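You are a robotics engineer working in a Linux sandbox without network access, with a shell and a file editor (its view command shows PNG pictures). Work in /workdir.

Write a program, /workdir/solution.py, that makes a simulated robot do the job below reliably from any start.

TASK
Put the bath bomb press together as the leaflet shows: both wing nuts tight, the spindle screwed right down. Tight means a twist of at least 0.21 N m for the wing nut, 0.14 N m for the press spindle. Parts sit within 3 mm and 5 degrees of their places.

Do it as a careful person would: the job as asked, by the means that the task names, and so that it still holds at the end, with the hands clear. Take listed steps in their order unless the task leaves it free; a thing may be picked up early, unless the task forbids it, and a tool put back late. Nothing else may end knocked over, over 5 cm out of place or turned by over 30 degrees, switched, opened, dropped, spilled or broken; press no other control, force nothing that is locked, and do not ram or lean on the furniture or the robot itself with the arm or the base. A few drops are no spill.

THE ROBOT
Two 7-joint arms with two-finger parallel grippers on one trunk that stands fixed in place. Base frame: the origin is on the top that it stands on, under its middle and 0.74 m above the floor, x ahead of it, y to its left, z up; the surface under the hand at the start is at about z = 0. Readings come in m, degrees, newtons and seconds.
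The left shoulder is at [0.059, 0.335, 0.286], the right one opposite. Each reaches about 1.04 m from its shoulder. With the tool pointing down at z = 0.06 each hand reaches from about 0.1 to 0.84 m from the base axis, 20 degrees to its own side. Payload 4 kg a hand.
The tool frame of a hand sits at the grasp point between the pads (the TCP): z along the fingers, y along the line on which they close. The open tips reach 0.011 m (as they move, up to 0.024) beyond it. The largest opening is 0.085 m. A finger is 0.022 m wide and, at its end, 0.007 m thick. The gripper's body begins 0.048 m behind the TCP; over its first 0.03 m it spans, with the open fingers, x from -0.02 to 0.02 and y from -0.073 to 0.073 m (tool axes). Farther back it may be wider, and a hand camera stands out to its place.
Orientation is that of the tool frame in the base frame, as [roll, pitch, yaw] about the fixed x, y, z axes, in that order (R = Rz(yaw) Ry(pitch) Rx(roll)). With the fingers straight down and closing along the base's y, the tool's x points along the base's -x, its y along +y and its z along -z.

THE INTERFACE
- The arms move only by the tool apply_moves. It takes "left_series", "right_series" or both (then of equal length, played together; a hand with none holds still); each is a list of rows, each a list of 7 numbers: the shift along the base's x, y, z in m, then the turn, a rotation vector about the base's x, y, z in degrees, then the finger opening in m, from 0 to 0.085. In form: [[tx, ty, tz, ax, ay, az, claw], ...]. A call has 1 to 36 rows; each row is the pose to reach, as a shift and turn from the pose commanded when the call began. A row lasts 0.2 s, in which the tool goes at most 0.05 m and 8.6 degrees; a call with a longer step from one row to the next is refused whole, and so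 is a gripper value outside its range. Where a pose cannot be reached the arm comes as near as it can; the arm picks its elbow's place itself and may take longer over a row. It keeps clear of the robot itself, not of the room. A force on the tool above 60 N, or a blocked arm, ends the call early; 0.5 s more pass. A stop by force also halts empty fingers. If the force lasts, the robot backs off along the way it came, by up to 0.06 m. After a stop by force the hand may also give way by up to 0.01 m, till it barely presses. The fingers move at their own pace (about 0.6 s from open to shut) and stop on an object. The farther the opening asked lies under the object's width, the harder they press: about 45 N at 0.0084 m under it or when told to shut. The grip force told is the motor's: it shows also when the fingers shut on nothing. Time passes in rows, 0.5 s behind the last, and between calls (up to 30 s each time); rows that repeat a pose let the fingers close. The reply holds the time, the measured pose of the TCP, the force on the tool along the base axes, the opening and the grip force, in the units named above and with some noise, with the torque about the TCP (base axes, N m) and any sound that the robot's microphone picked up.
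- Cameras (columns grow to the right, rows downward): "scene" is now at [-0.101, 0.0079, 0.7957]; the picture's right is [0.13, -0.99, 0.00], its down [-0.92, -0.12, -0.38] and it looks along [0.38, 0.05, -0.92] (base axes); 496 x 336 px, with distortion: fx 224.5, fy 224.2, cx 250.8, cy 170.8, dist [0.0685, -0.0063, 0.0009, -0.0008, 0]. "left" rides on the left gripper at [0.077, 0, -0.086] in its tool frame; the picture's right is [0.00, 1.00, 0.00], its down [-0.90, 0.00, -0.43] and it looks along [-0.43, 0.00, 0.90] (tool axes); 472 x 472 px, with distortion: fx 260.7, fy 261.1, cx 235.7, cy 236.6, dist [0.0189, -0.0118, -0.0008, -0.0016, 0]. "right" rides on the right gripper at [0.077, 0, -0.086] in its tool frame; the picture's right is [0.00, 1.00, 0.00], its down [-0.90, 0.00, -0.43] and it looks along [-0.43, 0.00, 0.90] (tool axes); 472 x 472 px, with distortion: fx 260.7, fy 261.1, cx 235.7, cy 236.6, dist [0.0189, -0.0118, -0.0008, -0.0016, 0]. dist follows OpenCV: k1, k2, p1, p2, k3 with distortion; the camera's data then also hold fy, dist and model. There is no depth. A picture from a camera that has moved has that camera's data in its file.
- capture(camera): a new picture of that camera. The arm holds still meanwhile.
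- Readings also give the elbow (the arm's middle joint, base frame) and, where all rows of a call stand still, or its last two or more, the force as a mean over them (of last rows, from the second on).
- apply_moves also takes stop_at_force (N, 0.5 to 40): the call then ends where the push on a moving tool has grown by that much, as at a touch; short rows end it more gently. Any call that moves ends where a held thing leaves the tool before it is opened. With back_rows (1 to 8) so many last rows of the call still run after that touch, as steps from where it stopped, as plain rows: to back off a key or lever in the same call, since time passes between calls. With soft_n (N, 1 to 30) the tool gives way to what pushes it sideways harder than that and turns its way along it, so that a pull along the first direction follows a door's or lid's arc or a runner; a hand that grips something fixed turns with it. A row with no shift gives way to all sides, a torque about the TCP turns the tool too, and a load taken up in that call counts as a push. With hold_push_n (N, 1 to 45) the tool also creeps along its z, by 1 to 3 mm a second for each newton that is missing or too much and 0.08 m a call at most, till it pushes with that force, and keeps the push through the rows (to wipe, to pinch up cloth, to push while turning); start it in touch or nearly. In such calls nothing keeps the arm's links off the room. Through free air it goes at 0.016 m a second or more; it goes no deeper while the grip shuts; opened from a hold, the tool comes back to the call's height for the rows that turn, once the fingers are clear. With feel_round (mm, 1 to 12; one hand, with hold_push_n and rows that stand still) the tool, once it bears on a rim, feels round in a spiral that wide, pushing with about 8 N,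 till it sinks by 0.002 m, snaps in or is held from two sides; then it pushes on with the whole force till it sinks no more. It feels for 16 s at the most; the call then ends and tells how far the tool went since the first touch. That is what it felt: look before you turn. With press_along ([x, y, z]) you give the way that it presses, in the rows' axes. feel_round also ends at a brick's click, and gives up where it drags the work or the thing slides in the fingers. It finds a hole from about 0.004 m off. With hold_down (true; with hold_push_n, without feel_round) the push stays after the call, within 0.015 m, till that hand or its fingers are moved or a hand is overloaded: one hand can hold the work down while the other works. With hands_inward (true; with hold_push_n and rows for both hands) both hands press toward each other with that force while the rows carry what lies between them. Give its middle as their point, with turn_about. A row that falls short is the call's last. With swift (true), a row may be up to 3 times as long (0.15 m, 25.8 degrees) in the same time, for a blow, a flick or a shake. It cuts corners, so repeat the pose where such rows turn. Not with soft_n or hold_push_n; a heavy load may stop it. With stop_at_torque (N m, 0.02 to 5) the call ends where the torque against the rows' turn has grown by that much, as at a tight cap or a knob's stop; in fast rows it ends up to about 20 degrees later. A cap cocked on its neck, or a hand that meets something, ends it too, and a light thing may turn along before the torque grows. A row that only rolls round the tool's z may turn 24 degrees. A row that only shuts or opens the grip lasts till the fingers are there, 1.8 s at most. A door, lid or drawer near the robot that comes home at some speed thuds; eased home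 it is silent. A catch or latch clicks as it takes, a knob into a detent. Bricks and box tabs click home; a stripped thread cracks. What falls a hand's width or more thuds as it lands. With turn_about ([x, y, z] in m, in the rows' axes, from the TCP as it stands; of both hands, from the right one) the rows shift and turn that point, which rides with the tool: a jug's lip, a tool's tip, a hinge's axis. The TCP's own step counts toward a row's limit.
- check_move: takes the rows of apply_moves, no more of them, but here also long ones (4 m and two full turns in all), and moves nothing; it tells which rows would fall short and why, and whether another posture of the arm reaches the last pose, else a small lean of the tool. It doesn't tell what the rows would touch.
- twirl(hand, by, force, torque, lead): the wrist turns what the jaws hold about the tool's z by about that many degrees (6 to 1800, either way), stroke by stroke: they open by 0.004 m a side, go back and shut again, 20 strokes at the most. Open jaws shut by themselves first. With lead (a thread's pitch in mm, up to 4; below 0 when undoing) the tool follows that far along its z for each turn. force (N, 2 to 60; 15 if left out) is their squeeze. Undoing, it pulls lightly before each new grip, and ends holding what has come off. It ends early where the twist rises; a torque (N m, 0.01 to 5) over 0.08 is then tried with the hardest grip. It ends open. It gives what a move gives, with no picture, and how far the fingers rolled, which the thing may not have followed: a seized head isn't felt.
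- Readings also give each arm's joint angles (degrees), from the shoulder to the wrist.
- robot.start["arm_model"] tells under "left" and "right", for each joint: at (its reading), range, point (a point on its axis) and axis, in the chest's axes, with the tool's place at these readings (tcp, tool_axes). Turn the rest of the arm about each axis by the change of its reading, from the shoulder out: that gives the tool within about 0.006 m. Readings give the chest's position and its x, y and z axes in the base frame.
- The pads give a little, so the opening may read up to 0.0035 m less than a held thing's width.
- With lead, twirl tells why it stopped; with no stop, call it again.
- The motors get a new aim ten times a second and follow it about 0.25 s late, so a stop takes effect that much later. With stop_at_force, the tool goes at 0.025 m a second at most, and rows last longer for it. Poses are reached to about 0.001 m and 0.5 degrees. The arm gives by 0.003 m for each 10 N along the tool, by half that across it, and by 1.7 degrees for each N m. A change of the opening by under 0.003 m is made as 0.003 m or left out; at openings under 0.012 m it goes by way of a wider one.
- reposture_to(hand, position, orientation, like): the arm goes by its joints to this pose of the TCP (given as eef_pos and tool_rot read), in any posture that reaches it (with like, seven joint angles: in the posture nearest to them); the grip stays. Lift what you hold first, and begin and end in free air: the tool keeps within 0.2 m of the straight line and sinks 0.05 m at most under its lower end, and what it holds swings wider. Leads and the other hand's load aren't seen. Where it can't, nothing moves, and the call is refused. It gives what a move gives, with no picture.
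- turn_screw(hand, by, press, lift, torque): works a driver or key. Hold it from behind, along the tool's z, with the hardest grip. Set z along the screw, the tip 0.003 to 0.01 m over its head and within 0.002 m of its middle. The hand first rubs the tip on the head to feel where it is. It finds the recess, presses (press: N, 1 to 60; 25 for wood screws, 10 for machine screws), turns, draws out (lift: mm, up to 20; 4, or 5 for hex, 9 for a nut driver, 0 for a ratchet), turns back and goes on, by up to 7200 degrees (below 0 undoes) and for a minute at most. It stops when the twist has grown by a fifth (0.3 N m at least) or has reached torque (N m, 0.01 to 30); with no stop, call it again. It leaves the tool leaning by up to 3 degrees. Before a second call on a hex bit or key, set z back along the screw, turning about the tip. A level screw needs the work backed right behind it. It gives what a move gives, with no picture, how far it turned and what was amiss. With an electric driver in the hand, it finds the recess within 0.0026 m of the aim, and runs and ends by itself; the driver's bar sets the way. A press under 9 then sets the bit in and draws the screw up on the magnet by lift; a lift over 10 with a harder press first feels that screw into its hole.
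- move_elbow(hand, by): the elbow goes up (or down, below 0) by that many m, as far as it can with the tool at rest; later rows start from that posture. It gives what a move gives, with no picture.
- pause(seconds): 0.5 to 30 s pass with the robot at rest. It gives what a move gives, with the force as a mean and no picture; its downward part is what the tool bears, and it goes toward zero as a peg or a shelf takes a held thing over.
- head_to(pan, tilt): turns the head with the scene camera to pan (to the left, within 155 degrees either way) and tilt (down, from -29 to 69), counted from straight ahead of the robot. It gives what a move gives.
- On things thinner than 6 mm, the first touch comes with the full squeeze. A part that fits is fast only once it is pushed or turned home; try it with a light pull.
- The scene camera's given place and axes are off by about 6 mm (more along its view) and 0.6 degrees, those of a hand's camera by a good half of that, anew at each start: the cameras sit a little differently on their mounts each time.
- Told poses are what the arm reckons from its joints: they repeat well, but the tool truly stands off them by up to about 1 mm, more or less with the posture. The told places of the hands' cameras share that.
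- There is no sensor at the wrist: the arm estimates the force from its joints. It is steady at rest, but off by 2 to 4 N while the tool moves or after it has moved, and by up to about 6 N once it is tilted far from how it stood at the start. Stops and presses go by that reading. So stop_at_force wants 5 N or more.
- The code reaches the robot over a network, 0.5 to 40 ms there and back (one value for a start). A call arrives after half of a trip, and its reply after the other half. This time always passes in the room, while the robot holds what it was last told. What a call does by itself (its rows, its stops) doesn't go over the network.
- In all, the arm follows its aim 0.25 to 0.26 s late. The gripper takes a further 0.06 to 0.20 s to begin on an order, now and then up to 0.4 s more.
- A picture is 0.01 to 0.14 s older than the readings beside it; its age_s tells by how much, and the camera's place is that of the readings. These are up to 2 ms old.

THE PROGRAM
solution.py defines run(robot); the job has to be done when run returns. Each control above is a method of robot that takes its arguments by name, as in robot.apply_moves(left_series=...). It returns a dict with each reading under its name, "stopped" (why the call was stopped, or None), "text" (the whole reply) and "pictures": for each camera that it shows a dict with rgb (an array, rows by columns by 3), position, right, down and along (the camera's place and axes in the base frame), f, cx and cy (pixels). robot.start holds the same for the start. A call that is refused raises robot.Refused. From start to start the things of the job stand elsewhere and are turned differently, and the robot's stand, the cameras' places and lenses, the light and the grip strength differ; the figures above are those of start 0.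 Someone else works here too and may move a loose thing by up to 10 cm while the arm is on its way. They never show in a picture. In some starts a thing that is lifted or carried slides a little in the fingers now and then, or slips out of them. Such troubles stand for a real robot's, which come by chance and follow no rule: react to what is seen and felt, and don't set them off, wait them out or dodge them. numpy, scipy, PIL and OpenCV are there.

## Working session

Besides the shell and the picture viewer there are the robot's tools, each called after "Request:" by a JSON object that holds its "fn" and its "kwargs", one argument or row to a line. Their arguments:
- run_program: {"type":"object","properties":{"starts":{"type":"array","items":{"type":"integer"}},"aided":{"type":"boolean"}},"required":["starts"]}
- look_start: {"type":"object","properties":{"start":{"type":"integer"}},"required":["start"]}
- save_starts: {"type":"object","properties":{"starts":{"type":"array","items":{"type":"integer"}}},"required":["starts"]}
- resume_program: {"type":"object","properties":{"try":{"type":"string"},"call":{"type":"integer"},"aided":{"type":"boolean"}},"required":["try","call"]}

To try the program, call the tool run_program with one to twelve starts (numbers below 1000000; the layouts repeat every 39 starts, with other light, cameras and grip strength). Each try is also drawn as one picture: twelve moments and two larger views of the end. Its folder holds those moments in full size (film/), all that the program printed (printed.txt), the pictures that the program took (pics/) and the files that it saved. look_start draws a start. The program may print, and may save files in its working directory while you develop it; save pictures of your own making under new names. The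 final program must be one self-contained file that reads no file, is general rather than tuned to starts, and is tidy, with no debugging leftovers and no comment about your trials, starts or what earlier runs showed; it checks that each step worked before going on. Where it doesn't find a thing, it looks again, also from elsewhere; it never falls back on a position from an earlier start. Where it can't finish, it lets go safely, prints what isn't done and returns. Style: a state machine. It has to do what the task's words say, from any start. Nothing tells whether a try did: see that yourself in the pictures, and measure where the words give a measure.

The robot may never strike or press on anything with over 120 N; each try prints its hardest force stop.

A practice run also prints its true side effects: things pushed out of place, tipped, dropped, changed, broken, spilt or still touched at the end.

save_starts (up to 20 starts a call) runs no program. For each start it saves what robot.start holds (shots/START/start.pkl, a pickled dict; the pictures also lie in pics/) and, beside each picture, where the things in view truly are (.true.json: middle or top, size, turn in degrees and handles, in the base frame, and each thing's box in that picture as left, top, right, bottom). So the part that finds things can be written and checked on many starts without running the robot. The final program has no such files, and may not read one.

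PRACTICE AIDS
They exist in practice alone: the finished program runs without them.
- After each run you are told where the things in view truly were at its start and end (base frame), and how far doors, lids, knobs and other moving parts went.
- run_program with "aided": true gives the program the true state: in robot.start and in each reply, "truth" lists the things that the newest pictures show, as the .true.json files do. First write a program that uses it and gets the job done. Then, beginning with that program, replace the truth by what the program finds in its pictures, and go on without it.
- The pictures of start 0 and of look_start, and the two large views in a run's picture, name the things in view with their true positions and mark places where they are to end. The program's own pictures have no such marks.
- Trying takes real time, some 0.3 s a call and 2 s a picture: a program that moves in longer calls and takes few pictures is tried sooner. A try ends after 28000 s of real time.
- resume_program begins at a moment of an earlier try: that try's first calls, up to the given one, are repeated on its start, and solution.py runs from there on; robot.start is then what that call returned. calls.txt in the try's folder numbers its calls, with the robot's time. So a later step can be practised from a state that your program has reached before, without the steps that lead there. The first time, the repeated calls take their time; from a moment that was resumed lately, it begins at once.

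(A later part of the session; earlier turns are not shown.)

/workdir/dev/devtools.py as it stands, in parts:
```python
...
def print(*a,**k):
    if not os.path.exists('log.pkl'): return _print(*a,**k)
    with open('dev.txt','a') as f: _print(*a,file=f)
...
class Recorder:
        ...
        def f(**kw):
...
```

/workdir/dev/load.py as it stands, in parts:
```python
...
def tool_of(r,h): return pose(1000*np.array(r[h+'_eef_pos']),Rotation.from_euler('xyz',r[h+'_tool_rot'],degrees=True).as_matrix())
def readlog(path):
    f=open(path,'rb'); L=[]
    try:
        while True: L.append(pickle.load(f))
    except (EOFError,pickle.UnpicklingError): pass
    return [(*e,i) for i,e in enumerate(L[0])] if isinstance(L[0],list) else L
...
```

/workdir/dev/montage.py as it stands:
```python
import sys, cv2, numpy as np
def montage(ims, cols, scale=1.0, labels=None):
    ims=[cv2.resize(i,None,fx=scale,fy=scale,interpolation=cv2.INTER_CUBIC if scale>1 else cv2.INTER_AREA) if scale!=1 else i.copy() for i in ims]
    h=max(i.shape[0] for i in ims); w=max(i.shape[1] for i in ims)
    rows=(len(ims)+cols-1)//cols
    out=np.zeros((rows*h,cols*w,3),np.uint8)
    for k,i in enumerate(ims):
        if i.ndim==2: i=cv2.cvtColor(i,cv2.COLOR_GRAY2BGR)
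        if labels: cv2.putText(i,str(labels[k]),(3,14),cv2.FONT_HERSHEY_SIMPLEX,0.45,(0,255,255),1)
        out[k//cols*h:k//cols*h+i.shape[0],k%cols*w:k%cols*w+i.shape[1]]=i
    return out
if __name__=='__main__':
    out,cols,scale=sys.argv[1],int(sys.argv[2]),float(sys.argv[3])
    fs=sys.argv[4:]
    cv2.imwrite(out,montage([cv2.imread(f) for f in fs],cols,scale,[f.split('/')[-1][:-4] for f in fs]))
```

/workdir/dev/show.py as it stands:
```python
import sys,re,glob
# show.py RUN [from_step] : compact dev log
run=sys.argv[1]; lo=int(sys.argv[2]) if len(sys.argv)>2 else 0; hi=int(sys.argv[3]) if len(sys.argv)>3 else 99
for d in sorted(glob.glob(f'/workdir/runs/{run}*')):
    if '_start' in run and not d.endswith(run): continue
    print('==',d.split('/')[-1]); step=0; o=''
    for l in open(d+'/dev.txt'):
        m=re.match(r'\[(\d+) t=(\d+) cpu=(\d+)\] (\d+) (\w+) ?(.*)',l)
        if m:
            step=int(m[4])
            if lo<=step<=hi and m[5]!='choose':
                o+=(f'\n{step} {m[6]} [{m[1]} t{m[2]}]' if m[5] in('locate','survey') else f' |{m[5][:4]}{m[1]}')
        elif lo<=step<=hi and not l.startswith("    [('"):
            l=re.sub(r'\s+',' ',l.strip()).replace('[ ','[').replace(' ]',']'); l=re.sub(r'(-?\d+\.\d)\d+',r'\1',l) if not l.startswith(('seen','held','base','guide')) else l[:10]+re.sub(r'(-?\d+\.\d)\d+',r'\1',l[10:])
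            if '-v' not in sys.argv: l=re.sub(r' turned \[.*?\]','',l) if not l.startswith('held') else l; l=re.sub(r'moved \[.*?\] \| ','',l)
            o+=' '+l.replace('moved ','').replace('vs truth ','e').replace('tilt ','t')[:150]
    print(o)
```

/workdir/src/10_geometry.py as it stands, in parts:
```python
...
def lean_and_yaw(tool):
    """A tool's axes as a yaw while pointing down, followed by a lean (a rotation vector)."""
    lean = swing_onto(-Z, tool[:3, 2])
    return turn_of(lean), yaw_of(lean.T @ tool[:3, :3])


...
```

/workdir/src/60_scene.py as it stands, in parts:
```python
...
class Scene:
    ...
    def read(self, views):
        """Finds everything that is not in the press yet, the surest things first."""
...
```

```bash
cd /workdir && for k in 0 2 3 5 6 7; do python3 dev/show.py 019_start$k; done
```

```text
== 019_start0

0  [0 t0]
8 wing nut [35 t45] seen 0.55 e[0.5 -1.4 0.0] t90.0/90 plan right cost 21.3 w 33 lean 0 yaw 174 press False |appr41 seen 0.47 e[0.4 -1.0 0.0] t90.0/90 |gras45 floor 2.4 [-0.0 0.2 -2.5] gripped 32.7 37.4 [1.2 -1.2 4.4] |carr50 held 0.57 [0.3 0.0 2.2] turned [0.0 -0.1 0.0] alt 0.5 0.6 |inse53 inserted -0.1 [0.9 -0.2] [-5.3 0.8 4.7] |rele55
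8 wing nut [57 t106] seen 0.62 e[-0.6 0.1 0.6] t0.0/0 plan right cost 2.3 w 14 lean 0 yaw 21 press True
9 wing nut [63 t112] seen 0.46 e[0.0 -1.2 -0.9] t90.0/90 plan right cost 20.9 w 33 lean 0 yaw 158 press False |appr69 seen 0.48 e[0.0 -0.6 -0.9] t90.0/90 |gras72 floor 2.4 [0.1 -0.0 -2.5] gripped 32.7 37.3 [0.6 -1.2 10.7] |carr77 held 0.43 [0.5 0.1 2.0] turned [0.0 -0.1 -0.0] alt 0.4 0.4 |inse81 inserted -0.6 [-0.0 0.0] [-4.2 1.2 6.7] |rele83 stop 85 stopped in row 5 (right hand): the arm was blocked (hand on something outside); the commanded pose is now the measured one
9 wing nut [85 t142] seen 0.59 e[0.1 -0.8 -0.7] t0.0/0 plan right cost 4.6 w 33 lean 0 yaw -67 press True
10 spindle [92 t152] seen 0.43 e[-0.1 -0.5 -1.0] t90.0/90 plan right cost 27.3 w 48 lean 30 yaw -118 press False |appr98 seen 0.43 e[0.4 -1.3 -1.0] t90.0/90 |gras102 gripped 47.5 37.2 [1.4 1. 1.] |carr107 held 0.40 [1.5 -0.0 -0.9] turned [-0.0 -1. -0.0] alt 0.4 0.4 held 0.47 [0.4 0.0 -0.4] turned [0.0 0.3 -0.1] alt 0.4 0.5 block 0.4 [0.3 0.9 -0.7] |inse114 inserted -0.9 [-0.3 -0.3] [-3.7 -0.6 6.8] |rele118
10 spindle [120 t188] seen 0.60 e[-0.1 -1.1 -1.2] t0.0/0 plan right cost 2.1 w 41 lean 0 yaw -118 press True
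== 019_start2

0  [0 t0]
8 wing nut [34 t42] seen 0.48 e[0.0 0.0 -0.4] t0.0/0 plan right cost 4.8 w 33 lean 0 yaw -14 press True
9 wing nut [40 t74] seen 0.56 e[0.5 -0.4 0.8] t90.0/90 |nudg46
9 wing nut [55 t97] seen 0.21 e[1.6 -0.0 1.5] t90.0/116 plan left cost 23.1 w 33 lean 0 yaw 22 press False |appr63 seen 0.33 e[1.9 0.0 1.5] t90.0/116 |gras68 floor 2.5 [0.2 -0.5 -2.5] gripped 33.6 18.9 [0.1 0.1 7.3] |carr73 stop 75 stopped in row 5 (left hand): the held thing left the tool; the commanded pose is now the measured one SETBACK the left arm did not arrive |with75
9 wing nut [77 t139]
9 wing nut [111 t176] seen 0.44 e[0.2 -0.7 -0.4] t90.0/90 plan right cost 25.7 w 33 lean 0 yaw 180 press False |appr118 seen 0.51 e[0.3 -0.2 -0.4] t90.0/90 |gras122 floor 2.3 [0.5 0.2 -2.7] gripped 32.9 17.0 [0.1 0.2 8.] |carr127 SETBACK there is no way to set the wing nut down Not done: there is no way to set the wing nut down
10 spindle [127 t221] seen 0.43 e[0.3 -0.3 -0.4] t90.0/90 plan right cost 24.2 w 48 lean 37 yaw 88 press False |appr135 seen 0.52 e[0.2 -0.4 -0.4] t90.0/90 |gras139 gripped 47.5 15.8 [1.1 -0.3 -0.6] |carr144 held 0.48 [1.2 -0.4 -0.7] turned [-0.1 -1.4 0.1] alt 0.4 0.5 held 0.47 [0.5 -0.0 -1.0] turned [-0.0 -0.6 0.0] alt 0.4 0.4 block 0.4 [-0. -0.0 -1.2] |inse151 inserted 0.3 [0.0 0.7] [-1. 4.4 11.7] |rele154
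10 spindle [156 t274] seen 0.59 e[-0.6 0.1 -0.6] t0.0/0 plan right cost 1.1 w 41 lean 0 yaw 177 press True
== 019_start3

0  [0 t0]
8 wing nut [36 t49] seen 0.34 e[-0.0 1.5 -1.7] t90.0/90 |nudg42
8 wing nut [51 t101] seen 0.16 e[38.3 3.5 0.2] t90.0/116 SETBACK the wing nut is not where it was |with59
8  [60 t114]
8 wing nut [94 t149] seen 0.45 e[-0.4 0.6 0.1] t113.9/116 |nudg100
8 wing nut [109 t194] seen 0.52 e[-0.3 0.8 -1.1] t90.0/90 |nudg117
8 wing nut [126 t230] seen 0.54 e[-0.3 0.4 -0.6] t90.0/90 plan right cost 24.9 w 33 lean 0 yaw -46 press False |appr136 seen 0.51 e[0.3 0.4 -0.7] t90.0/90 |gras140 floor 2.4 [0.1 0.5 -2.6] gripped 32.8 20.5 [-2.3 -0.5 7.5] |carr145 held 0.55 [-0.8 0.0 0.4] turned [0.0 -0.3 -0.0] alt 0.5 0.6 |inse149 inserted 1.0 [0.1 -0.2] [-0.8 2.7 -1.4] |rele151 stop 153 stopped in row 5 (right hand): the arm was blocked (hand on something outside); the commanded pose is now the measured one
8 wing nut [153 t276] seen 0.65 e[0.4 1.2 -0.3] t0.0/0 plan right cost 3.3 w 14 lean 0 yaw 23 press True
9 wing nut [159 t282] seen 0.44 e[0.0 -0.2 -1.8] t90.0/90 |nudg168
9 wing nut [176 t313] seen 0.47 e[0.7 -0.4 -2.3] t90.0/90 |nudg182
9 wing nut [190 t335] seen 0.45 e[0.9 -0.4 -1.5] t90.0/90 |nudg196
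9 wing nut [203 t350] seen 0.46 e[0.4 0.1 -1.5] t90.0/90 plan left cost 24.2 w 33 lean 0 yaw 59 press False |appr209 seen 0.41 e[0.4 0.3 -1.5] t90.0/90 |gras212 floor 2.4 [0.3 0.0 -2.6] gripped 32.8 19.7 [0. 1. 8.2] |carr217 held 0.48 [-0.4 -0.1 0.5] turned [0.0 -0.1 -0.0] alt 0.4 0.5 |inse221 inserted -0.4 [-0.4 -0.9] [-2.1 1.9 2.9] |rele223
9 wing nut [225 t382] seen 0.59 e[0.5 1.2 -1.2] t0.0/0 plan right cost 2.6 w 14 lean 0 yaw -0 press True
10 spindle [234 t394] seen 0.46 e[0.6 0.3 -1.3] t73.8/75 plan right cost 20.5 w 48 lean 21 yaw -25 press False |appr240 seen 0.55 e[0.3 0.1 -1.3] t73.9/75 |gras243 gripped 48.1 19.7 [-0.1 0.4 0.8] |carr248 held 0.61 [-1.2 0.3 0.7] turned [0.0 0.2 0.2] alt 0.6 0.5 held 0.60 [-0.2 -0.0 0.3] turned [-0.0 0.0 0.0] alt 0.6 0.6 block 0.3 [0.6 0.3 -0.2] |inse255 inserted -0.8 [-0.1 0.0] [-0.9 -1.6 4.5] |rele261
10 spindle [263 t431] seen 0.57 e[0.6 0.5 -1.8] t0.0/0 plan right cost 1.7 w 41 lean 0 yaw -54 press True
== 019_start5

0  [0 t0]
8 wing nut [34 t42] seen 0.51 e[0.3 0.1 0.7] t0.0/0 plan left cost 3.4 w 14 lean 0 yaw -82 press True
9 wing nut [40 t75] seen 0.53 e[-0.3 -0.4 -1.0] t90.0/90 plan left cost 21.4 w 33 lean 0 yaw -101 press False |appr46 seen 0.47 e[0.0 -0.3 -1.0] t90.0/90 |gras50 floor 2.6 [-0.2 -0.7 -2.4] gripped 23.7 0.1 [-1.5 0. 5.5] SETBACK the wing nut is not in the fingers |with54
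9 wing nut [56 t94]
9 wing nut [90 t132] seen 0.63 e[-0.4 -0.4 0.] t0.0/0 plan left cost 2.8 w 14 lean 0 yaw 62 press True
10 spindle [96 t158] seen 0.40 e[-0.0 0.6 -2.3] t90.0/90 plan right cost 7.0 w 55 lean 0 yaw -15 press False |appr102 seen 0.34 e[-0.8 0.3 -2.3] t90.0/90 |gras105 gripped 54.0 30.1 [-1.6 1. 1.1] |carr110 held 0.35 [-0.3 0.2 -1.0] turned [-0.1 0.9 0.2] alt 0.3 0.3 |inse113 inserted -1.4 [0.1 0.3] [-2.4 0.4 1.4] |rele115
10 spindle [117 t184]
== 019_start6

0  [0 t0]
8 wing nut [38 t51] seen 0.54 e[-0.6 0.2 -0.4] t90.0/90 |nudg45
8 wing nut [55 t107]
== 019_start7

0  [0 t0]
8 wing nut [34 t42] seen 0.57 e[-0.1 0.0 -0.6] t90.0/90 plan right cost 27.1 w 33 lean 8 yaw -6 press False |appr40 seen 0.46 e[0.2 0. -0.7] t90.0/90 |gras43 stop 47 stopped in row 1 (right hand): the held thing left the tool; the commanded pose is now the measured one gripped 18.5 1.6 [-0.1 -1.7 3.] SETBACK the wing nut is not in the fingers |with47
8 wing nut [49 t82]
8 wing nut [83 t116] seen 0.42 e[-0.4 -0.4 -0.5] t90.0/90 plan left cost 35.5 w 33 lean 8 yaw 177 press False |appr89 SETBACK the left arm did not arrive |with91
8 wing nut [92 t148]
8 wing nut [128 t183] seen 0.43 e[-0.2 -0.6 -0.5] t90.0/90 plan left cost 35.8 w 33 lean 8 yaw 178 press False |appr134 SETBACK the left arm did not arrive Not done: the left arm did not arrive
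9 wing nut [136 t214] seen 0.51 e[0.3 -0.6 0.0] t90.0/90 |nudg143
9 wing nut [155 t253] seen 0.63 e[-0.4 -0.5 -0.4] t0.0/0 plan right cost 5.8 w 14 lean 0 yaw 90 press True
10 spindle [161 t259] seen 0.49 e[-0.6 -0.7 -1.2] t90.0/90 plan right cost 0.7 w 21 lean 0 yaw 0 press False |appr167 seen 0.49 e[-0.7 -0.6 -1.2] t90.0/90 |gras170 gripped 20.4 26.1 [1.2 -1. 1.4] |carr175 held 0.48 [0.0 -0.3 -0.6] turned [-0.0 -0.0 0.2] alt 0.4 0.5 |inse178 inserted -0.8 [0.3 -0.2] [1.3 0.4 1.7] |rele180
10 spindle [182 t287] seen 0.49 e[-0.0 -0.6 -1.6] t90.0/90 plan right cost 31.7 w 48 lean 30 yaw 11 press False |appr188 seen 0.51 e[0.2 -0.5 -1.6] t90.0/90 |gras191 gripped 47.7 25.5 [0.4 -0.2 1.8] |carr196 held 0.47 [2.1 -0.0 -1.2] turned [-0.0 -0.8 0.0] alt 0.4 0.4 held 0.52 [0.5 0.0 -0.8] turned [0.0 -0.1 -0.0] alt 0.5 0.5 block 0.3 [-1.1 0.2 0.4] |inse202 inserted -0.6 [1. 0.9] [3.1 1.1 7.2] |rele208
10 spindle [210 t324] seen 0.58 e[-0.1 -0.2 -1.5] t0.0/0 plan right cost 2.8 w 41 lean 0 yaw -91 press True
```

```bash
cd /workdir && for k in 12 13 17 19 21 33; do python3 dev/show.py 019_start$k; done
```

```text
== 019_start12

0  [0 t0]
8 wing nut [34 t41] seen 0.59 e[-0.3 -0.3 -0.4] t90.0/88 |nudg40
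8 wing nut [49 t91]
== 019_start13

0  [0 t0]
8 wing nut [34 t42] seen 0.44 e[0.4 -0.0 -1.5] t90.0/90 |nudg40
8 wing nut [50 t94] stop 54 stopped in row 14 (right hand): the arm was blocked (forearm on something outside); the commanded pose is now the measured one SETBACK the right arm did not arrive |with54 stop 55 stopped in row 4 (right hand): the arm was blocked (forearm on something outside); the commanded pose is now the measured one
8 wing nut [55 t105] DETOUR
8 wing nut [92 t144] seen 0.53 e[0.0 0.3 -1.5] t90.0/90 |nudg99
8 wing nut [108 t192] stop 115 stopped in row 8 (right hand): the arm was blocked (forearm on something outside); the commanded pose is now the measured one SETBACK the right arm did not arrive Not done: the right arm did not arrive
9 wing nut [115 t202] seen 0.48 e[0.4 0.1 -1.0] t104.4/116 plan right cost 21.9 w 33 lean 1 yaw -46 press False |appr121 seen 0.45 e[0.6 -0.1 -1.1] t104.4/116 |gras124 floor 2.4 [0.7 0.0 -2.6] gripped 33.3 21.3 [-2.8 -2.2 10.2] |carr129 held 0.64 [-2.8 -0.0 3.1] turned [-0.0 -12.4 1.0] alt 0.4 0.6 |inse132 inserted -1.7 [-0.1 0.4] [-1.4 0. 4.1] |rele134
9 wing nut [136 t227] seen 0.64 e[-0.1 0.2 0.2] t114.5/116 plan right cost 22.3 w 33 lean 2 yaw -52 press False |appr142 seen 0.62 e[-0.3 0.5 0.2] t114.5/116 |gras145 floor 2.5 [0.0 -0.2 -2.5] gripped 33.3 22.0 [-1.3 -0.3 8.2] |carr150 SETBACK there is no way to set the wing nut down |with150 |carr150 SETBACK there is no way to set the wing nut down |with150 |carr150 SETBACK there is no way to set the wing nut down Not done: there is no way to set the wing nut down
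10 spindle [150 t246] DETOUR seen 0.46 e[-0.3 0.5 -0.4] t90.0/90 plan right cost 5.7 w 47 lean 0 yaw 15 press False |appr158 seen 0.40 e[0.3 0.5 -0.4] t90.0/90 |gras161 gripped 45.5 24.0 [0.7 -0.4 0.1] |carr166 held 0.52 [-0.8 0.0 0.6] turned [-0. 0.2 -0.1] alt 0.5 0.5 |inse169 inserted -1.3 [-0.3 0.9] [-0.9 -0.8 1.4] |rele171
10 spindle [173 t278] seen 0.58 e[-0.8 0.1 0.4] t90.0/90 plan left cost 23.8 w 48 lean 38 yaw -50 press False |appr183 seen 0.65 e[0.4 0.6 0.4] t90.0/90 |gras186 gripped 47.9 22.2 [-2.1 -1.4 -1.] |carr191 held 0.69 [-0.2 -0.1 0.9] turned [-0.0 0.2 -0.1] alt 0.6 0.6 held 0.72 [-0.0 0.0 0.2] turned [0.0 0.1 -0.0] alt 0.7 0.6 block 0.4 [0.4 0.9 -0.1] |inse198 inserted -1.4 [0.1 -0.3] [0.5 1.2 1.7] |rele201
10 spindle [203 t324] seen 0.53 e[0.3 -0.1 -0.8] t0.0/0 plan right cost 1.9 w 41 lean 0 yaw -1 press True
== 019_start17

0  [0 t0]
8 wing nut [36 t49] seen 0.56 e[-0.2 0.0 0.0] t90.0/87 |nudg43
8 wing nut [53 t110] seen 0.59 e[0.3 -0.5 -0.6] t0.0/0
8 wing nut [59 t115] seen 0.71 e[-0.8 0.8 -1.7] t0.0/0 plan right cost 3.4 w 33 lean 0 yaw 67 press True
9 wing nut [68 t133] seen 0.49 e[-0.8 -0.2 -0.2] t90.0/90 plan right cost 18.9 w 33 lean 0 yaw 127 press False |appr74 seen 0.53 e[-0.6 -0.2 -0.2] t90.0/90 |gras77 floor 2.6 [0.1 0.4 -2.3] gripped 32.8 27.3 [0.4 -0.6 12.2] |carr82 stop 84 stopped in row 10 (right hand): the arm was blocked (hand on something outside); the commanded pose is now the measured one SETBACK the right arm did not arrive |with84 |carr84 stop 86 stopped in row 2 (right hand): the arm was blocked (hand on something outside); the commanded pose is now the measured one SETBACK the right arm did not arrive |with86 |carr86 stop 88 stopped in row 2 (right hand): the arm was blocked (hand on something outside); the commanded pose is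 now the measured one SETBACK the right arm did not arrive Not done: the right arm did not arrive
10 spindle [88 t154] seen 0.38 e[0.1 0.1 -1.6] t90.0/90 plan right cost 25.6 w 48 lean 30 yaw 24 press False |appr94 seen 0.50 e[-1.7 -0.3 -1.5] t89.9/90 |gras98 gripped 47.7 24.4 [-0.7 -1.2 1.2] |carr103 held 0.68 [-0.6 -0.0 -2.2] turned [0.2 1.0 -0.2] alt 0.6 0.7 DETOUR held 0.70 [0.1 0.0 -0.0] turned [0.1 0.1 -0.0] alt 0.7 0.7 block 0.4 [0.4 0.2 -1.2] |inse111 inserted -0.6 [0.2 -0.2] [-1.6 1.3 6.4] |rele113
10 spindle [115 t194] seen 0.60 e[-0.1 0.0 -1.2] t0.0/0 plan right cost 3.8 w 41 lean 0 yaw -55 press True
== 019_start19

0  [0 t0]
8 wing nut [34 t42] seen 0.56 e[0.2 0.3 -0.9] t90.0/89 |nudg40
8 wing nut [49 t92] seen 0.02 e[17.9 -5.1 -3.9] t90.0/0 SETBACK the wing nut is not where it was |with58
8  [59 t108]
8 wing nut [93 t145] seen 0.67 e[0.7 0.0 -0.9] t0.0/0 plan right cost 6.2 w 33 lean 0 yaw -4 press True
9 wing nut [100 t176] seen 0.51 e[0.4 0.1 -0.3] t90.0/90 plan right cost 21.5 w 33 lean 0 yaw 52 press False |appr108 seen 0.58 e[0.2 -0.2 -0.3] t90.0/90 |gras111 floor 2.5 [0.1 -0.3 -2.5] gripped 32.8 34.9 [-0.4 -1.5 5.4] |carr116 held 0.61 [-0.3 0.0 1.3] turned [0.0 -0.1 0.0] alt 0.6 0.6 |inse120 inserted -0.0 [-0.0 -0.1] [-1.9 -0.9 3.2] |rele122
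9 wing nut [124 t211] seen 0.67 e[-0.1 0.2 -0.1] t0.0/0 plan right cost 2.3 w 14 lean 0 yaw 21 press True
10 spindle [130 t217] seen 0.43 e[0.8 0.8 0.8] t90.0/90 plan right cost 5.9 w 17 lean 0 yaw -30 press False |appr136 seen 0.50 e[0.8 0.6 0.8] t90.0/90 |gras139 gripped 17.6 37.3 [1.5 -0.8 0.6] |carr144 held 0.60 [0.7 0.1 -1.0] turned [0.2 -0.3 -0.2] alt 0.6 0.7 |inse147 inserted 0.8 [0.8 1.1] [0.3 -1.3 -0.7] |rele149
10 spindle [151 t249] seen 0.53 e[-0.8 0.7 -0.3] t90.0/90 plan left cost 0.7 w 20 lean 0 yaw -135 press False |appr159 seen 0.51 e[-0.4 0.4 -0.3] t90.0/90 |gras162 gripped 20.4 36.2 [0.9 -0.3 1.1] |carr167 held 0.54 [0.1 0.0 -0.1] turned [0.0 0.1 0.2] alt 0.5 0.5 |inse170 inserted -0.8 [1.2 0.0] [-1.1 0.2 3.5] |rele172
10 spindle [174 t280] seen 0.40 e[-0.1 0.3 -1.3] t90.0/90 plan left cost 0.7 w 21 lean 0 yaw 30 press False |appr180 seen 0.47 e[-0.5 0.6 -1.3] t90.0/90 |gras184 gripped 20.8 35.0 [1.2 -1.5 0.7] |carr189 held 0.43 [-0.7 -1.0 1.6] turned [-0.2 -1.8 2.2] alt 0.2 0.4 |inse192 inserted -2.0 [0.1 0.3] [0.2 -0.3 0.1] |rele194
10 spindle [196 t304] seen 0.24 e[5.3 -1.7 1.7] t79.3/75 plan left cost 20.4 w 48 lean 27 yaw 37 press False |appr203 seen 0.20 e[6.0 -2.1 1.7] t79.3/75 |gras206 gripped 50.0 41.4 [-0.5 0.1 0.3] |carr211 held 0.27 [12.7 -0.7 1.3] turned [0.0 7.3 0.6] alt 0.1 0.2 held 0.29 [4.7 0.3 -15.2] turned [0.1 18.7 -0.4] alt 0.1 0.2 block 0.3 [-1.8 -2.1 -2.2] |inse218 inserted -2.6 [0.2 -0.2] [2.7 0.3 -1.8] |rele220
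10 spindle [222 t338] seen 0.18 e[21.7 19.9 8.3] t0.0/41 SETBACK the spindle is not where it was |with231
10  [232 t360]
10 spindle [267 t398] seen 0.16 e[-18.8 42.5 -8.3] t97.3/41 SETBACK the spindle is not where it was |with274
10  [275 t428]
10 spindle [309 t462] seen 0.16 e[-18.7 41.8 -9.4] t94.2/41 SETBACK the spindle is not where it was Not done: the spindle is not where it was
== 019_start21

0  [0 t0]
8 wing nut [36 t47] seen 0.48 e[1.3 -0.8 -0.2] t0.0/0 plan right cost 3.4 w 14 lean 0 yaw 99 press True
9 wing nut [43 t80] seen 0.60 e[1.5 0.3 -0.4] t90.0/93 |nudg50
9 wing nut [60 t111]
== 019_start33

0  [0 t0]
8 wing nut [34 t44] seen 0.56 e[-0.4 -0.2 -0.4] t78.3/78 |nudg40
8 wing nut [50 t96] seen 0.42 e[1.5 -13.6 10.0] t90.0/88
8 wing nut [56 t107] seen 0.40 e[0.2 -0.2 -0.7] t90.0/89
8 wing nut [64 t120] seen 0.74 e[-0.4 -0.8 -1.7] t90.0/89 |nudg70
8 wing nut [80 t156] seen 0.23 e[2.3 -6.7 7.7] t90.2/90 plan right cost 25.1 w 33 lean 0 yaw 171 press False |appr90 seen 0.06 e[2.8 -6.3 7.7] t90.1/90
8 wing nut [94 t183] seen 0.58 e[0.2 0.1 -1.] t90.0/90 |nudg102
8 wing nut [113 t216] seen 0.46 e[-0.3 -0.7 -1.0] t90.1/90
8 wing nut [119 t220] seen 0.63 e[0.2 0.9 -0.9] t90.0/90 |nudg129
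8 wing nut [138 t263] seen 0.43 e[0.0 -2.3 5.9] t90.0/90 plan right cost 23.1 w 33 lean 0 yaw 178 press False |appr148 seen 0.34 e[-0.6 -0.6 5.8] t90.0/90 |gras152 floor 1.9 [0.1 1.1 -3.4] gripped 23.1 0.0 [0. -0.6 9.1] SETBACK the wing nut is not in the fingers Not done: the wing nut is not in the fingers
9 wing nut [156 t296] seen 0.57 e[-0.4 0.3 -0.0] t90.0/88 |nudg164
9 wing nut [173 t323] seen 0.56 e[-0.3 -0.3 -0.1] t90.0/90 |nudg183
9 wing nut [192 t364] CHECK 195 (row 17: joint 1, 4 at its end ; short by 0.0 m and 6.0 degrees; another posture of the arm reaches the la seen 0.37 e[-0.1 -0.8 -1.0] t90.0/116
9 wing nut [202 t384] seen 0.70 e[-0.0 -0.2 -0.7] t112.4/116 |nudg209
9 wing nut [219 t414] seen 0.52 e[-0.1 -0.7 0.0] t90.0/90 |nudg229
9 wing nut [238 t451] CHECK 244 (row 15: joint 4 at its end ; short by 0.0 m and 4.0 degrees; another posture of the arm reaches the last seen 0.25 e[-3.4 -0.8 -1.3] t90.0/90 |nudg249
9 wing nut [259 t500] seen 0.64 e[-0.6 0.2 -0.3] t112.9/116 plan right cost 25.0 w 33 lean 0 yaw -102 press False |appr269 seen 0.65 e[0.0 -0.3 -0.3] t112.9/116 |gras272 floor 2.4 [0.2 -0.4 -2.5] gripped 32.7 35.8 [1.2 1.2 7.6] |carr277 SETBACK there is no way to set the wing nut down Not done: there is no way to set the wing nut down
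10 spindle [277 t536] DETOUR seen 0.38 e[0.3 -0.2 -0.1] t75.4/75 plan right cost 4.5 w 20 lean 0 yaw 30 press False |appr285 seen 0.50 e[0.1 0.1 -0.1] t75.4/75 |gras288 gripped 20.1 36.9 [0.3 0.7 0.7] |carr293 held 0.51 [-0.9 0. -0.8] turned [-0.0 0.5 0.0] alt 0.5 0.5 |inse297 inserted 0.4 [-0.0 0.0] [0.5 -0.9 5.4] |rele299
10 spindle [301 t577]
```

View /workdir/runs/019_start13/film.png

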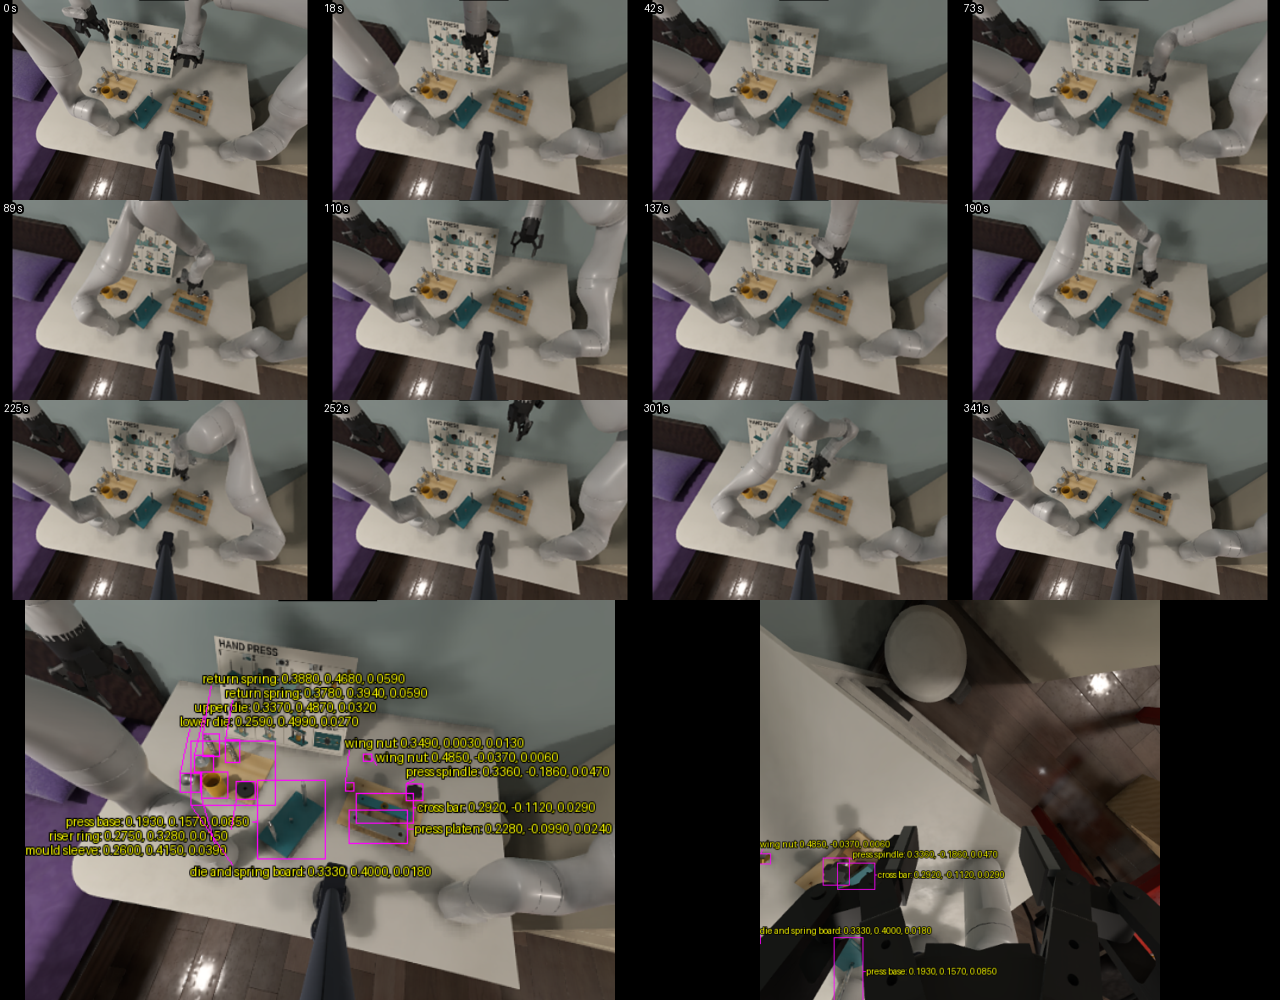

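```bash
cd /workdir && cat > /tmp/c.py <<'E'
exec(open('/workdir/dev/load.py').read())
run,lo,hi=sys.argv[1],int(sys.argv[2]),int(sys.argv[3])
for n,k,r,i in readlog(f'runs/{run}/log.pkl'):
    if lo<=i<=hi and isinstance(r,dict) and 'left_eef_pos' in r:
        h='left' if 'left_series' in k or k.get('hand')=='left' else 'right'
        t=tool_of(r,h); l,y=lean_and_yaw(t)
        print(i,n,h,len(k.get(h+'_series',[])),t[:3,3].round(1),'z',t[:3,2],'yaw %.0f'%y,'J',r[h+'_joint angles'],'E',r[h+'_elbow'],'F',r[h+'_force'],'w',r[h+'_gripper_width'],str(r['stopped'])[:50])
    elif lo<=i<=hi: print(i,n)
E
python3 /tmp/c.py 019_start13 44 58; python3 /tmp/c.py 019_start17 80 88; python3 /tmp/c.py 019_start0 81 86; head -3 runs/019_start13/dev.txt
```

```text
44 apply_moves left 18 [343.4 -86.4  78.5] z [ 0.    0.01 -1.  ] yaw 90 J [47.5, 42.1, -13.5, 91.7, 12.6, 48.1, -156.0] E [0.2538, 0.1262, 0.5992] F [1.5, -0.7, 1.2] w 0.0 None
45 apply_moves left 1 [343.7 -86.2  78.9] z [ 0.    0.01 -1.  ] yaw 90 J [47.5, 42.0, -13.5, 91.8, 12.6, 48.0, -156.0] E [0.254, 0.1271, 0.599] F [1.5, -0.3, 1.2] w 0.0 None
46 apply_moves left 10 [344.3 -85.9  33. ] z [ 0. -0. -1.] yaw 90 J [46.9, 46.5, -14.0, 93.8, 15.5, 41.5, -158.2] E [0.2719, 0.1109, 0.5758] F [0.4, 0.4, -0.2] w 0.0 None
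47 apply_moves left 17 [371.6 -86.5  33.8] z [-0.01 -0.   -1.  ] yaw 90 J [44.3, 48.0, -14.2, 89.9, 14.7, 44.0, -154.6] E [0.2871, 0.1159, 0.5681] F [2.3, -0.7, 0.1] w 0.0 stopped in row 12 (left hand): the force on the to
48 apply_moves left 8 [394.3 -85.7  33.2] z [ 0. -0. -1.] yaw 90 J [43.1, 49.1, -13.7, 87.2, 14.6, 45.2, -152.9] E [0.2958, 0.1169, 0.562] F [-1.0, -0.6, 0.0] w 0.0 None
49 apply_moves left 1 [391.  -85.6  32.7] z [ 0. -0. -1.] yaw 90 J [43.4, 49.0, -13.6, 87.8, 14.6, 44.9, -153.2] E [0.294, 0.117, 0.563] F [0.2, -0.7, 0.4] w 0.0 None
50 apply_moves left 5 [390.8 -85.5  78.3] z [ 0. -0. -1.] yaw 90 J [43.0, 44.7, -14.2, 86.2, 12.9, 50.4, -151.9] E [0.279, 0.1328, 0.586] F [0.8, 0.0, -1.0] w 0.0 None
51 check_move
52 apply_moves left 18 [299.8 540.6 329.9] z [ 0.01  0.   -1.  ] yaw 50 J [-30.7, 1.1, 11.3, 101.2, -0.5, 77.4, -7.7] E [0.065, 0.3401, 0.7059] F [0.6, -1.2, 0.8] w 0.0 None
53 check_move
54 apply_moves right 14 [448.5 -99.3  87.5] z [-0.63 -0.   -0.78] yaw -1 J [13.8, 61.3, -17.7, 62.6, -1.4, 93.0, -28.3] E [0.4192, -0.248, 0.4902] F [-0.8, 0.6, -0.4] w 0.0851 stopped in row 14 (right hand): the arm was blocke
55 apply_moves right 4 [ 458.9 -100.4  106.4] z [-0.64 -0.   -0.77] yaw -1 J [13.8, 61.4, -17.5, 58.5, -1.6, 97.5, -28.3] E [0.4189, -0.247, 0.489] F [0.4, -0.7, -1.4] w 0.0851 stopped in row 4 (right hand): the arm was blocked
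56 apply_moves left 1 [299.8 540.2 330.1] z [ 0.01  0.   -1.  ] yaw 50 J [-30.6, 1.1, 11.3, 101.3, -0.4, 77.4, -7.9] E [0.0649, 0.339, 0.707] F [1.0, -0.8, 0.3] w 0.0 None
57 check_move
58 apply_moves left 1 [300.  540.1 329.9] z [ 0. -0. -1.] yaw 50 J [-30.5, 1.3, 11.2, 101.0, -0.3, 77.7, -8.0] E [0.067, 0.3401, 0.7058] F [0.7, -1.2, 1.4] w 0.0851 None
80 apply_moves right 7 [371.1 -73.6  28.5] z [-0. -0. -1.] yaw 127 J [44.5, 38.0, 7.3, 114.9, -9.6, 27.6, 96.5] E [0.2489, -0.1519, 0.6171] F [0.3, -0.8, 6.2] w 0.0496 None
81 apply_moves right 1 [372.6 -72.8  30.9] z [ 0.  0. -1.] yaw 127 J [44.4, 37.8, 7.3, 114.6, -9.6, 28.2, 96.5] E [0.2478, -0.1531, 0.6179] F [0.4, -0.6, 12.2] w 0.0328 None
82 apply_moves right 4 [370.6 -73.9  43.6] z [-0. -0. -1.] yaw 127 J [44.7, 36.0, 7.6, 114.6, -8.9, 30.0, 95.9] E [0.2398, -0.16, 0.6261] F [0.6, -0.3, 1.0] w 0.0328 None
83 check_move
84 apply_moves right 10 [495.9 -65.   69. ] z [-0.52  0.66 -0.53] yaw 128 J [-3.2, 67.4, -18.2, 70.0, -31.7, 79.4, 135.7] E [0.447, -0.3571, 0.449] F [-2.1, -2.8, 3.1] w 0.0328 stopped in row 10 (right hand): the arm was blocke
85 check_move
86 apply_moves right 2 [497.3 -63.4  66.3] z [-0.52  0.67 -0.53] yaw 128 J [-3.3, 67.7, -18.3, 70.0, -31.9, 78.8, 136.0] E [0.4481, -0.3579, 0.4469] F [0.2, -0.8, 0.9] w 0.0328 stopped in row 2 (right hand): the arm was blocked
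87 check_move
88 apply_moves right 2 [497.2 -62.8  67.5] z [-0.52  0.67 -0.53] yaw 129 J [-3.4, 67.8, -18.6, 70.0, -31.9, 78.9, 136.3] E [0.4481, -0.359, 0.4472] F [0.1, -0.6, 0.8] w 0.0328 stopped in row 2 (right hand): the arm was blocked
81 capture
82 apply_moves right 2 [ 527.5 -199.1   25. ] z [-0.52  0.71 -0.47] yaw 126 J [-12.6, 76.9, -10.8, 57.1, -30.9, 93.9, 144.0] E [0.4579, -0.4248, 0.3821] F [-3.0, 1.2, 1.7] w 0.0327 None
83 apply_moves right 3 [ 527.6 -199.2   22. ] z [-0.53  0.71 -0.47] yaw 127 J [-12.6, 77.3, -10.8, 56.8, -30.8, 94.0, 144.1] E [0.459, -0.425, 0.3789] F [-4.2, 1.2, 6.7] w 0.0327 None
84 apply_moves right 1 [ 527.5 -199.2   21.9] z [-0.53  0.71 -0.47] yaw 127 J [-12.6, 77.2, -10.8, 57.0, -30.8, 93.8, 144.1] E [0.4591, -0.4251, 0.3801] F [-3.4, 1.8, 2.5] w 0.0429 None
85 apply_moves right 5 [ 539.9 -221.2   35.4] z [-0.53  0.71 -0.46] yaw 127 J [-13.8, 78.0, -10.7, 51.7, -29.9, 98.8, 142.5] E [0.4581, -0.4333, 0.375] F [-4.1, 1.4, 1.9] w 0.0429 stopped in row 5 (right hand): the arm was blocked
86 check_move
[0 t=0 cpu=1] 0 survey 
    [('leafle', (564, 256, 132, 1)), ('base', (193, 157, 85, 0)), ('bar bo', (287, -110, 20, 0)), ('die bo', (333, 401, 18, 0)), ('riser ', (274, 328, 15, 0)), ('lower ', (259, 499, 27, 2)), ('sleeve', (259, 415, 39, 0)), ('upper ', (336, 487, 32, 2)), ('spring', (377, 393, 59, 2)), ('spring', (388, 472, 52, 2)), ('platen', (228, -98, 23, 4)), ('cross ', (292, -111, 28, 0)), ('wing n', (349, -1, 15, 94)), ('wing n', (371, -85, 14, 88)), ('spindl', (369, -168, 19, 90))]
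[34 t=42 cpu=25] 8 choose 
```

```bash
cd /workdir && cat dev/montage.py && python3 - <<'E'
import cv2,glob,numpy as np
rows=[]
items=[(2,46),(3,42),(3,168),(6,45),(7,43),(7,143),(12,40),(13,40),(17,43),(19,40),(21,50),(33,40),(33,164),(5,46),(13,121)]
ims=[]
for k,n in items:
    fs=[f for f in sorted(glob.glob(f'runs/019_start{k}/fits/*seen.jpg')) if int(f.split('/')[-1][:4])<=n]
    im=cv2.imread(fs[-1]); 
    if im.shape[1]<600: im=cv2.imread(fs[-2])
    im=cv2.resize(im,(480,240)); cv2.putText(im,f'{k}:{n}',(3,18),0,.6,(0,0,255),2); ims.append(im)
cv2.imwrite('/tmp/m.png',np.vstack([np.hstack(ims[i:i+3]) for i in range(0,15,3)]))
E
```

```text
import sys, cv2, numpy as np
def montage(ims, cols, scale=1.0, labels=None):
    ims=[cv2.resize(i,None,fx=scale,fy=scale,interpolation=cv2.INTER_CUBIC if scale>1 else cv2.INTER_AREA) if scale!=1 else i.copy() for i in ims]
    h=max(i.shape[0] for i in ims); w=max(i.shape[1] for i in ims)
    rows=(len(ims)+cols-1)//cols
    out=np.zeros((rows*h,cols*w,3),np.uint8)
    for k,i in enumerate(ims):
        if i.ndim==2: i=cv2.cvtColor(i,cv2.COLOR_GRAY2BGR)
        if labels: cv2.putText(i,str(labels[k]),(3,14),cv2.FONT_HERSHEY_SIMPLEX,0.45,(0,255,255),1)
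        out[k//cols*h:k//cols*h+i.shape[0],k%cols*w:k%cols*w+i.shape[1]]=i
    return out
if __name__=='__main__':
    out,cols,scale=sys.argv[1],int(sys.argv[2]),float(sys.argv[3])
    fs=sys.argv[4:]
    cv2.imwrite(out,montage([cv2.imread(f) for f in fs],cols,scale,[f.split('/')[-1][:-4] for f in fs]))
```

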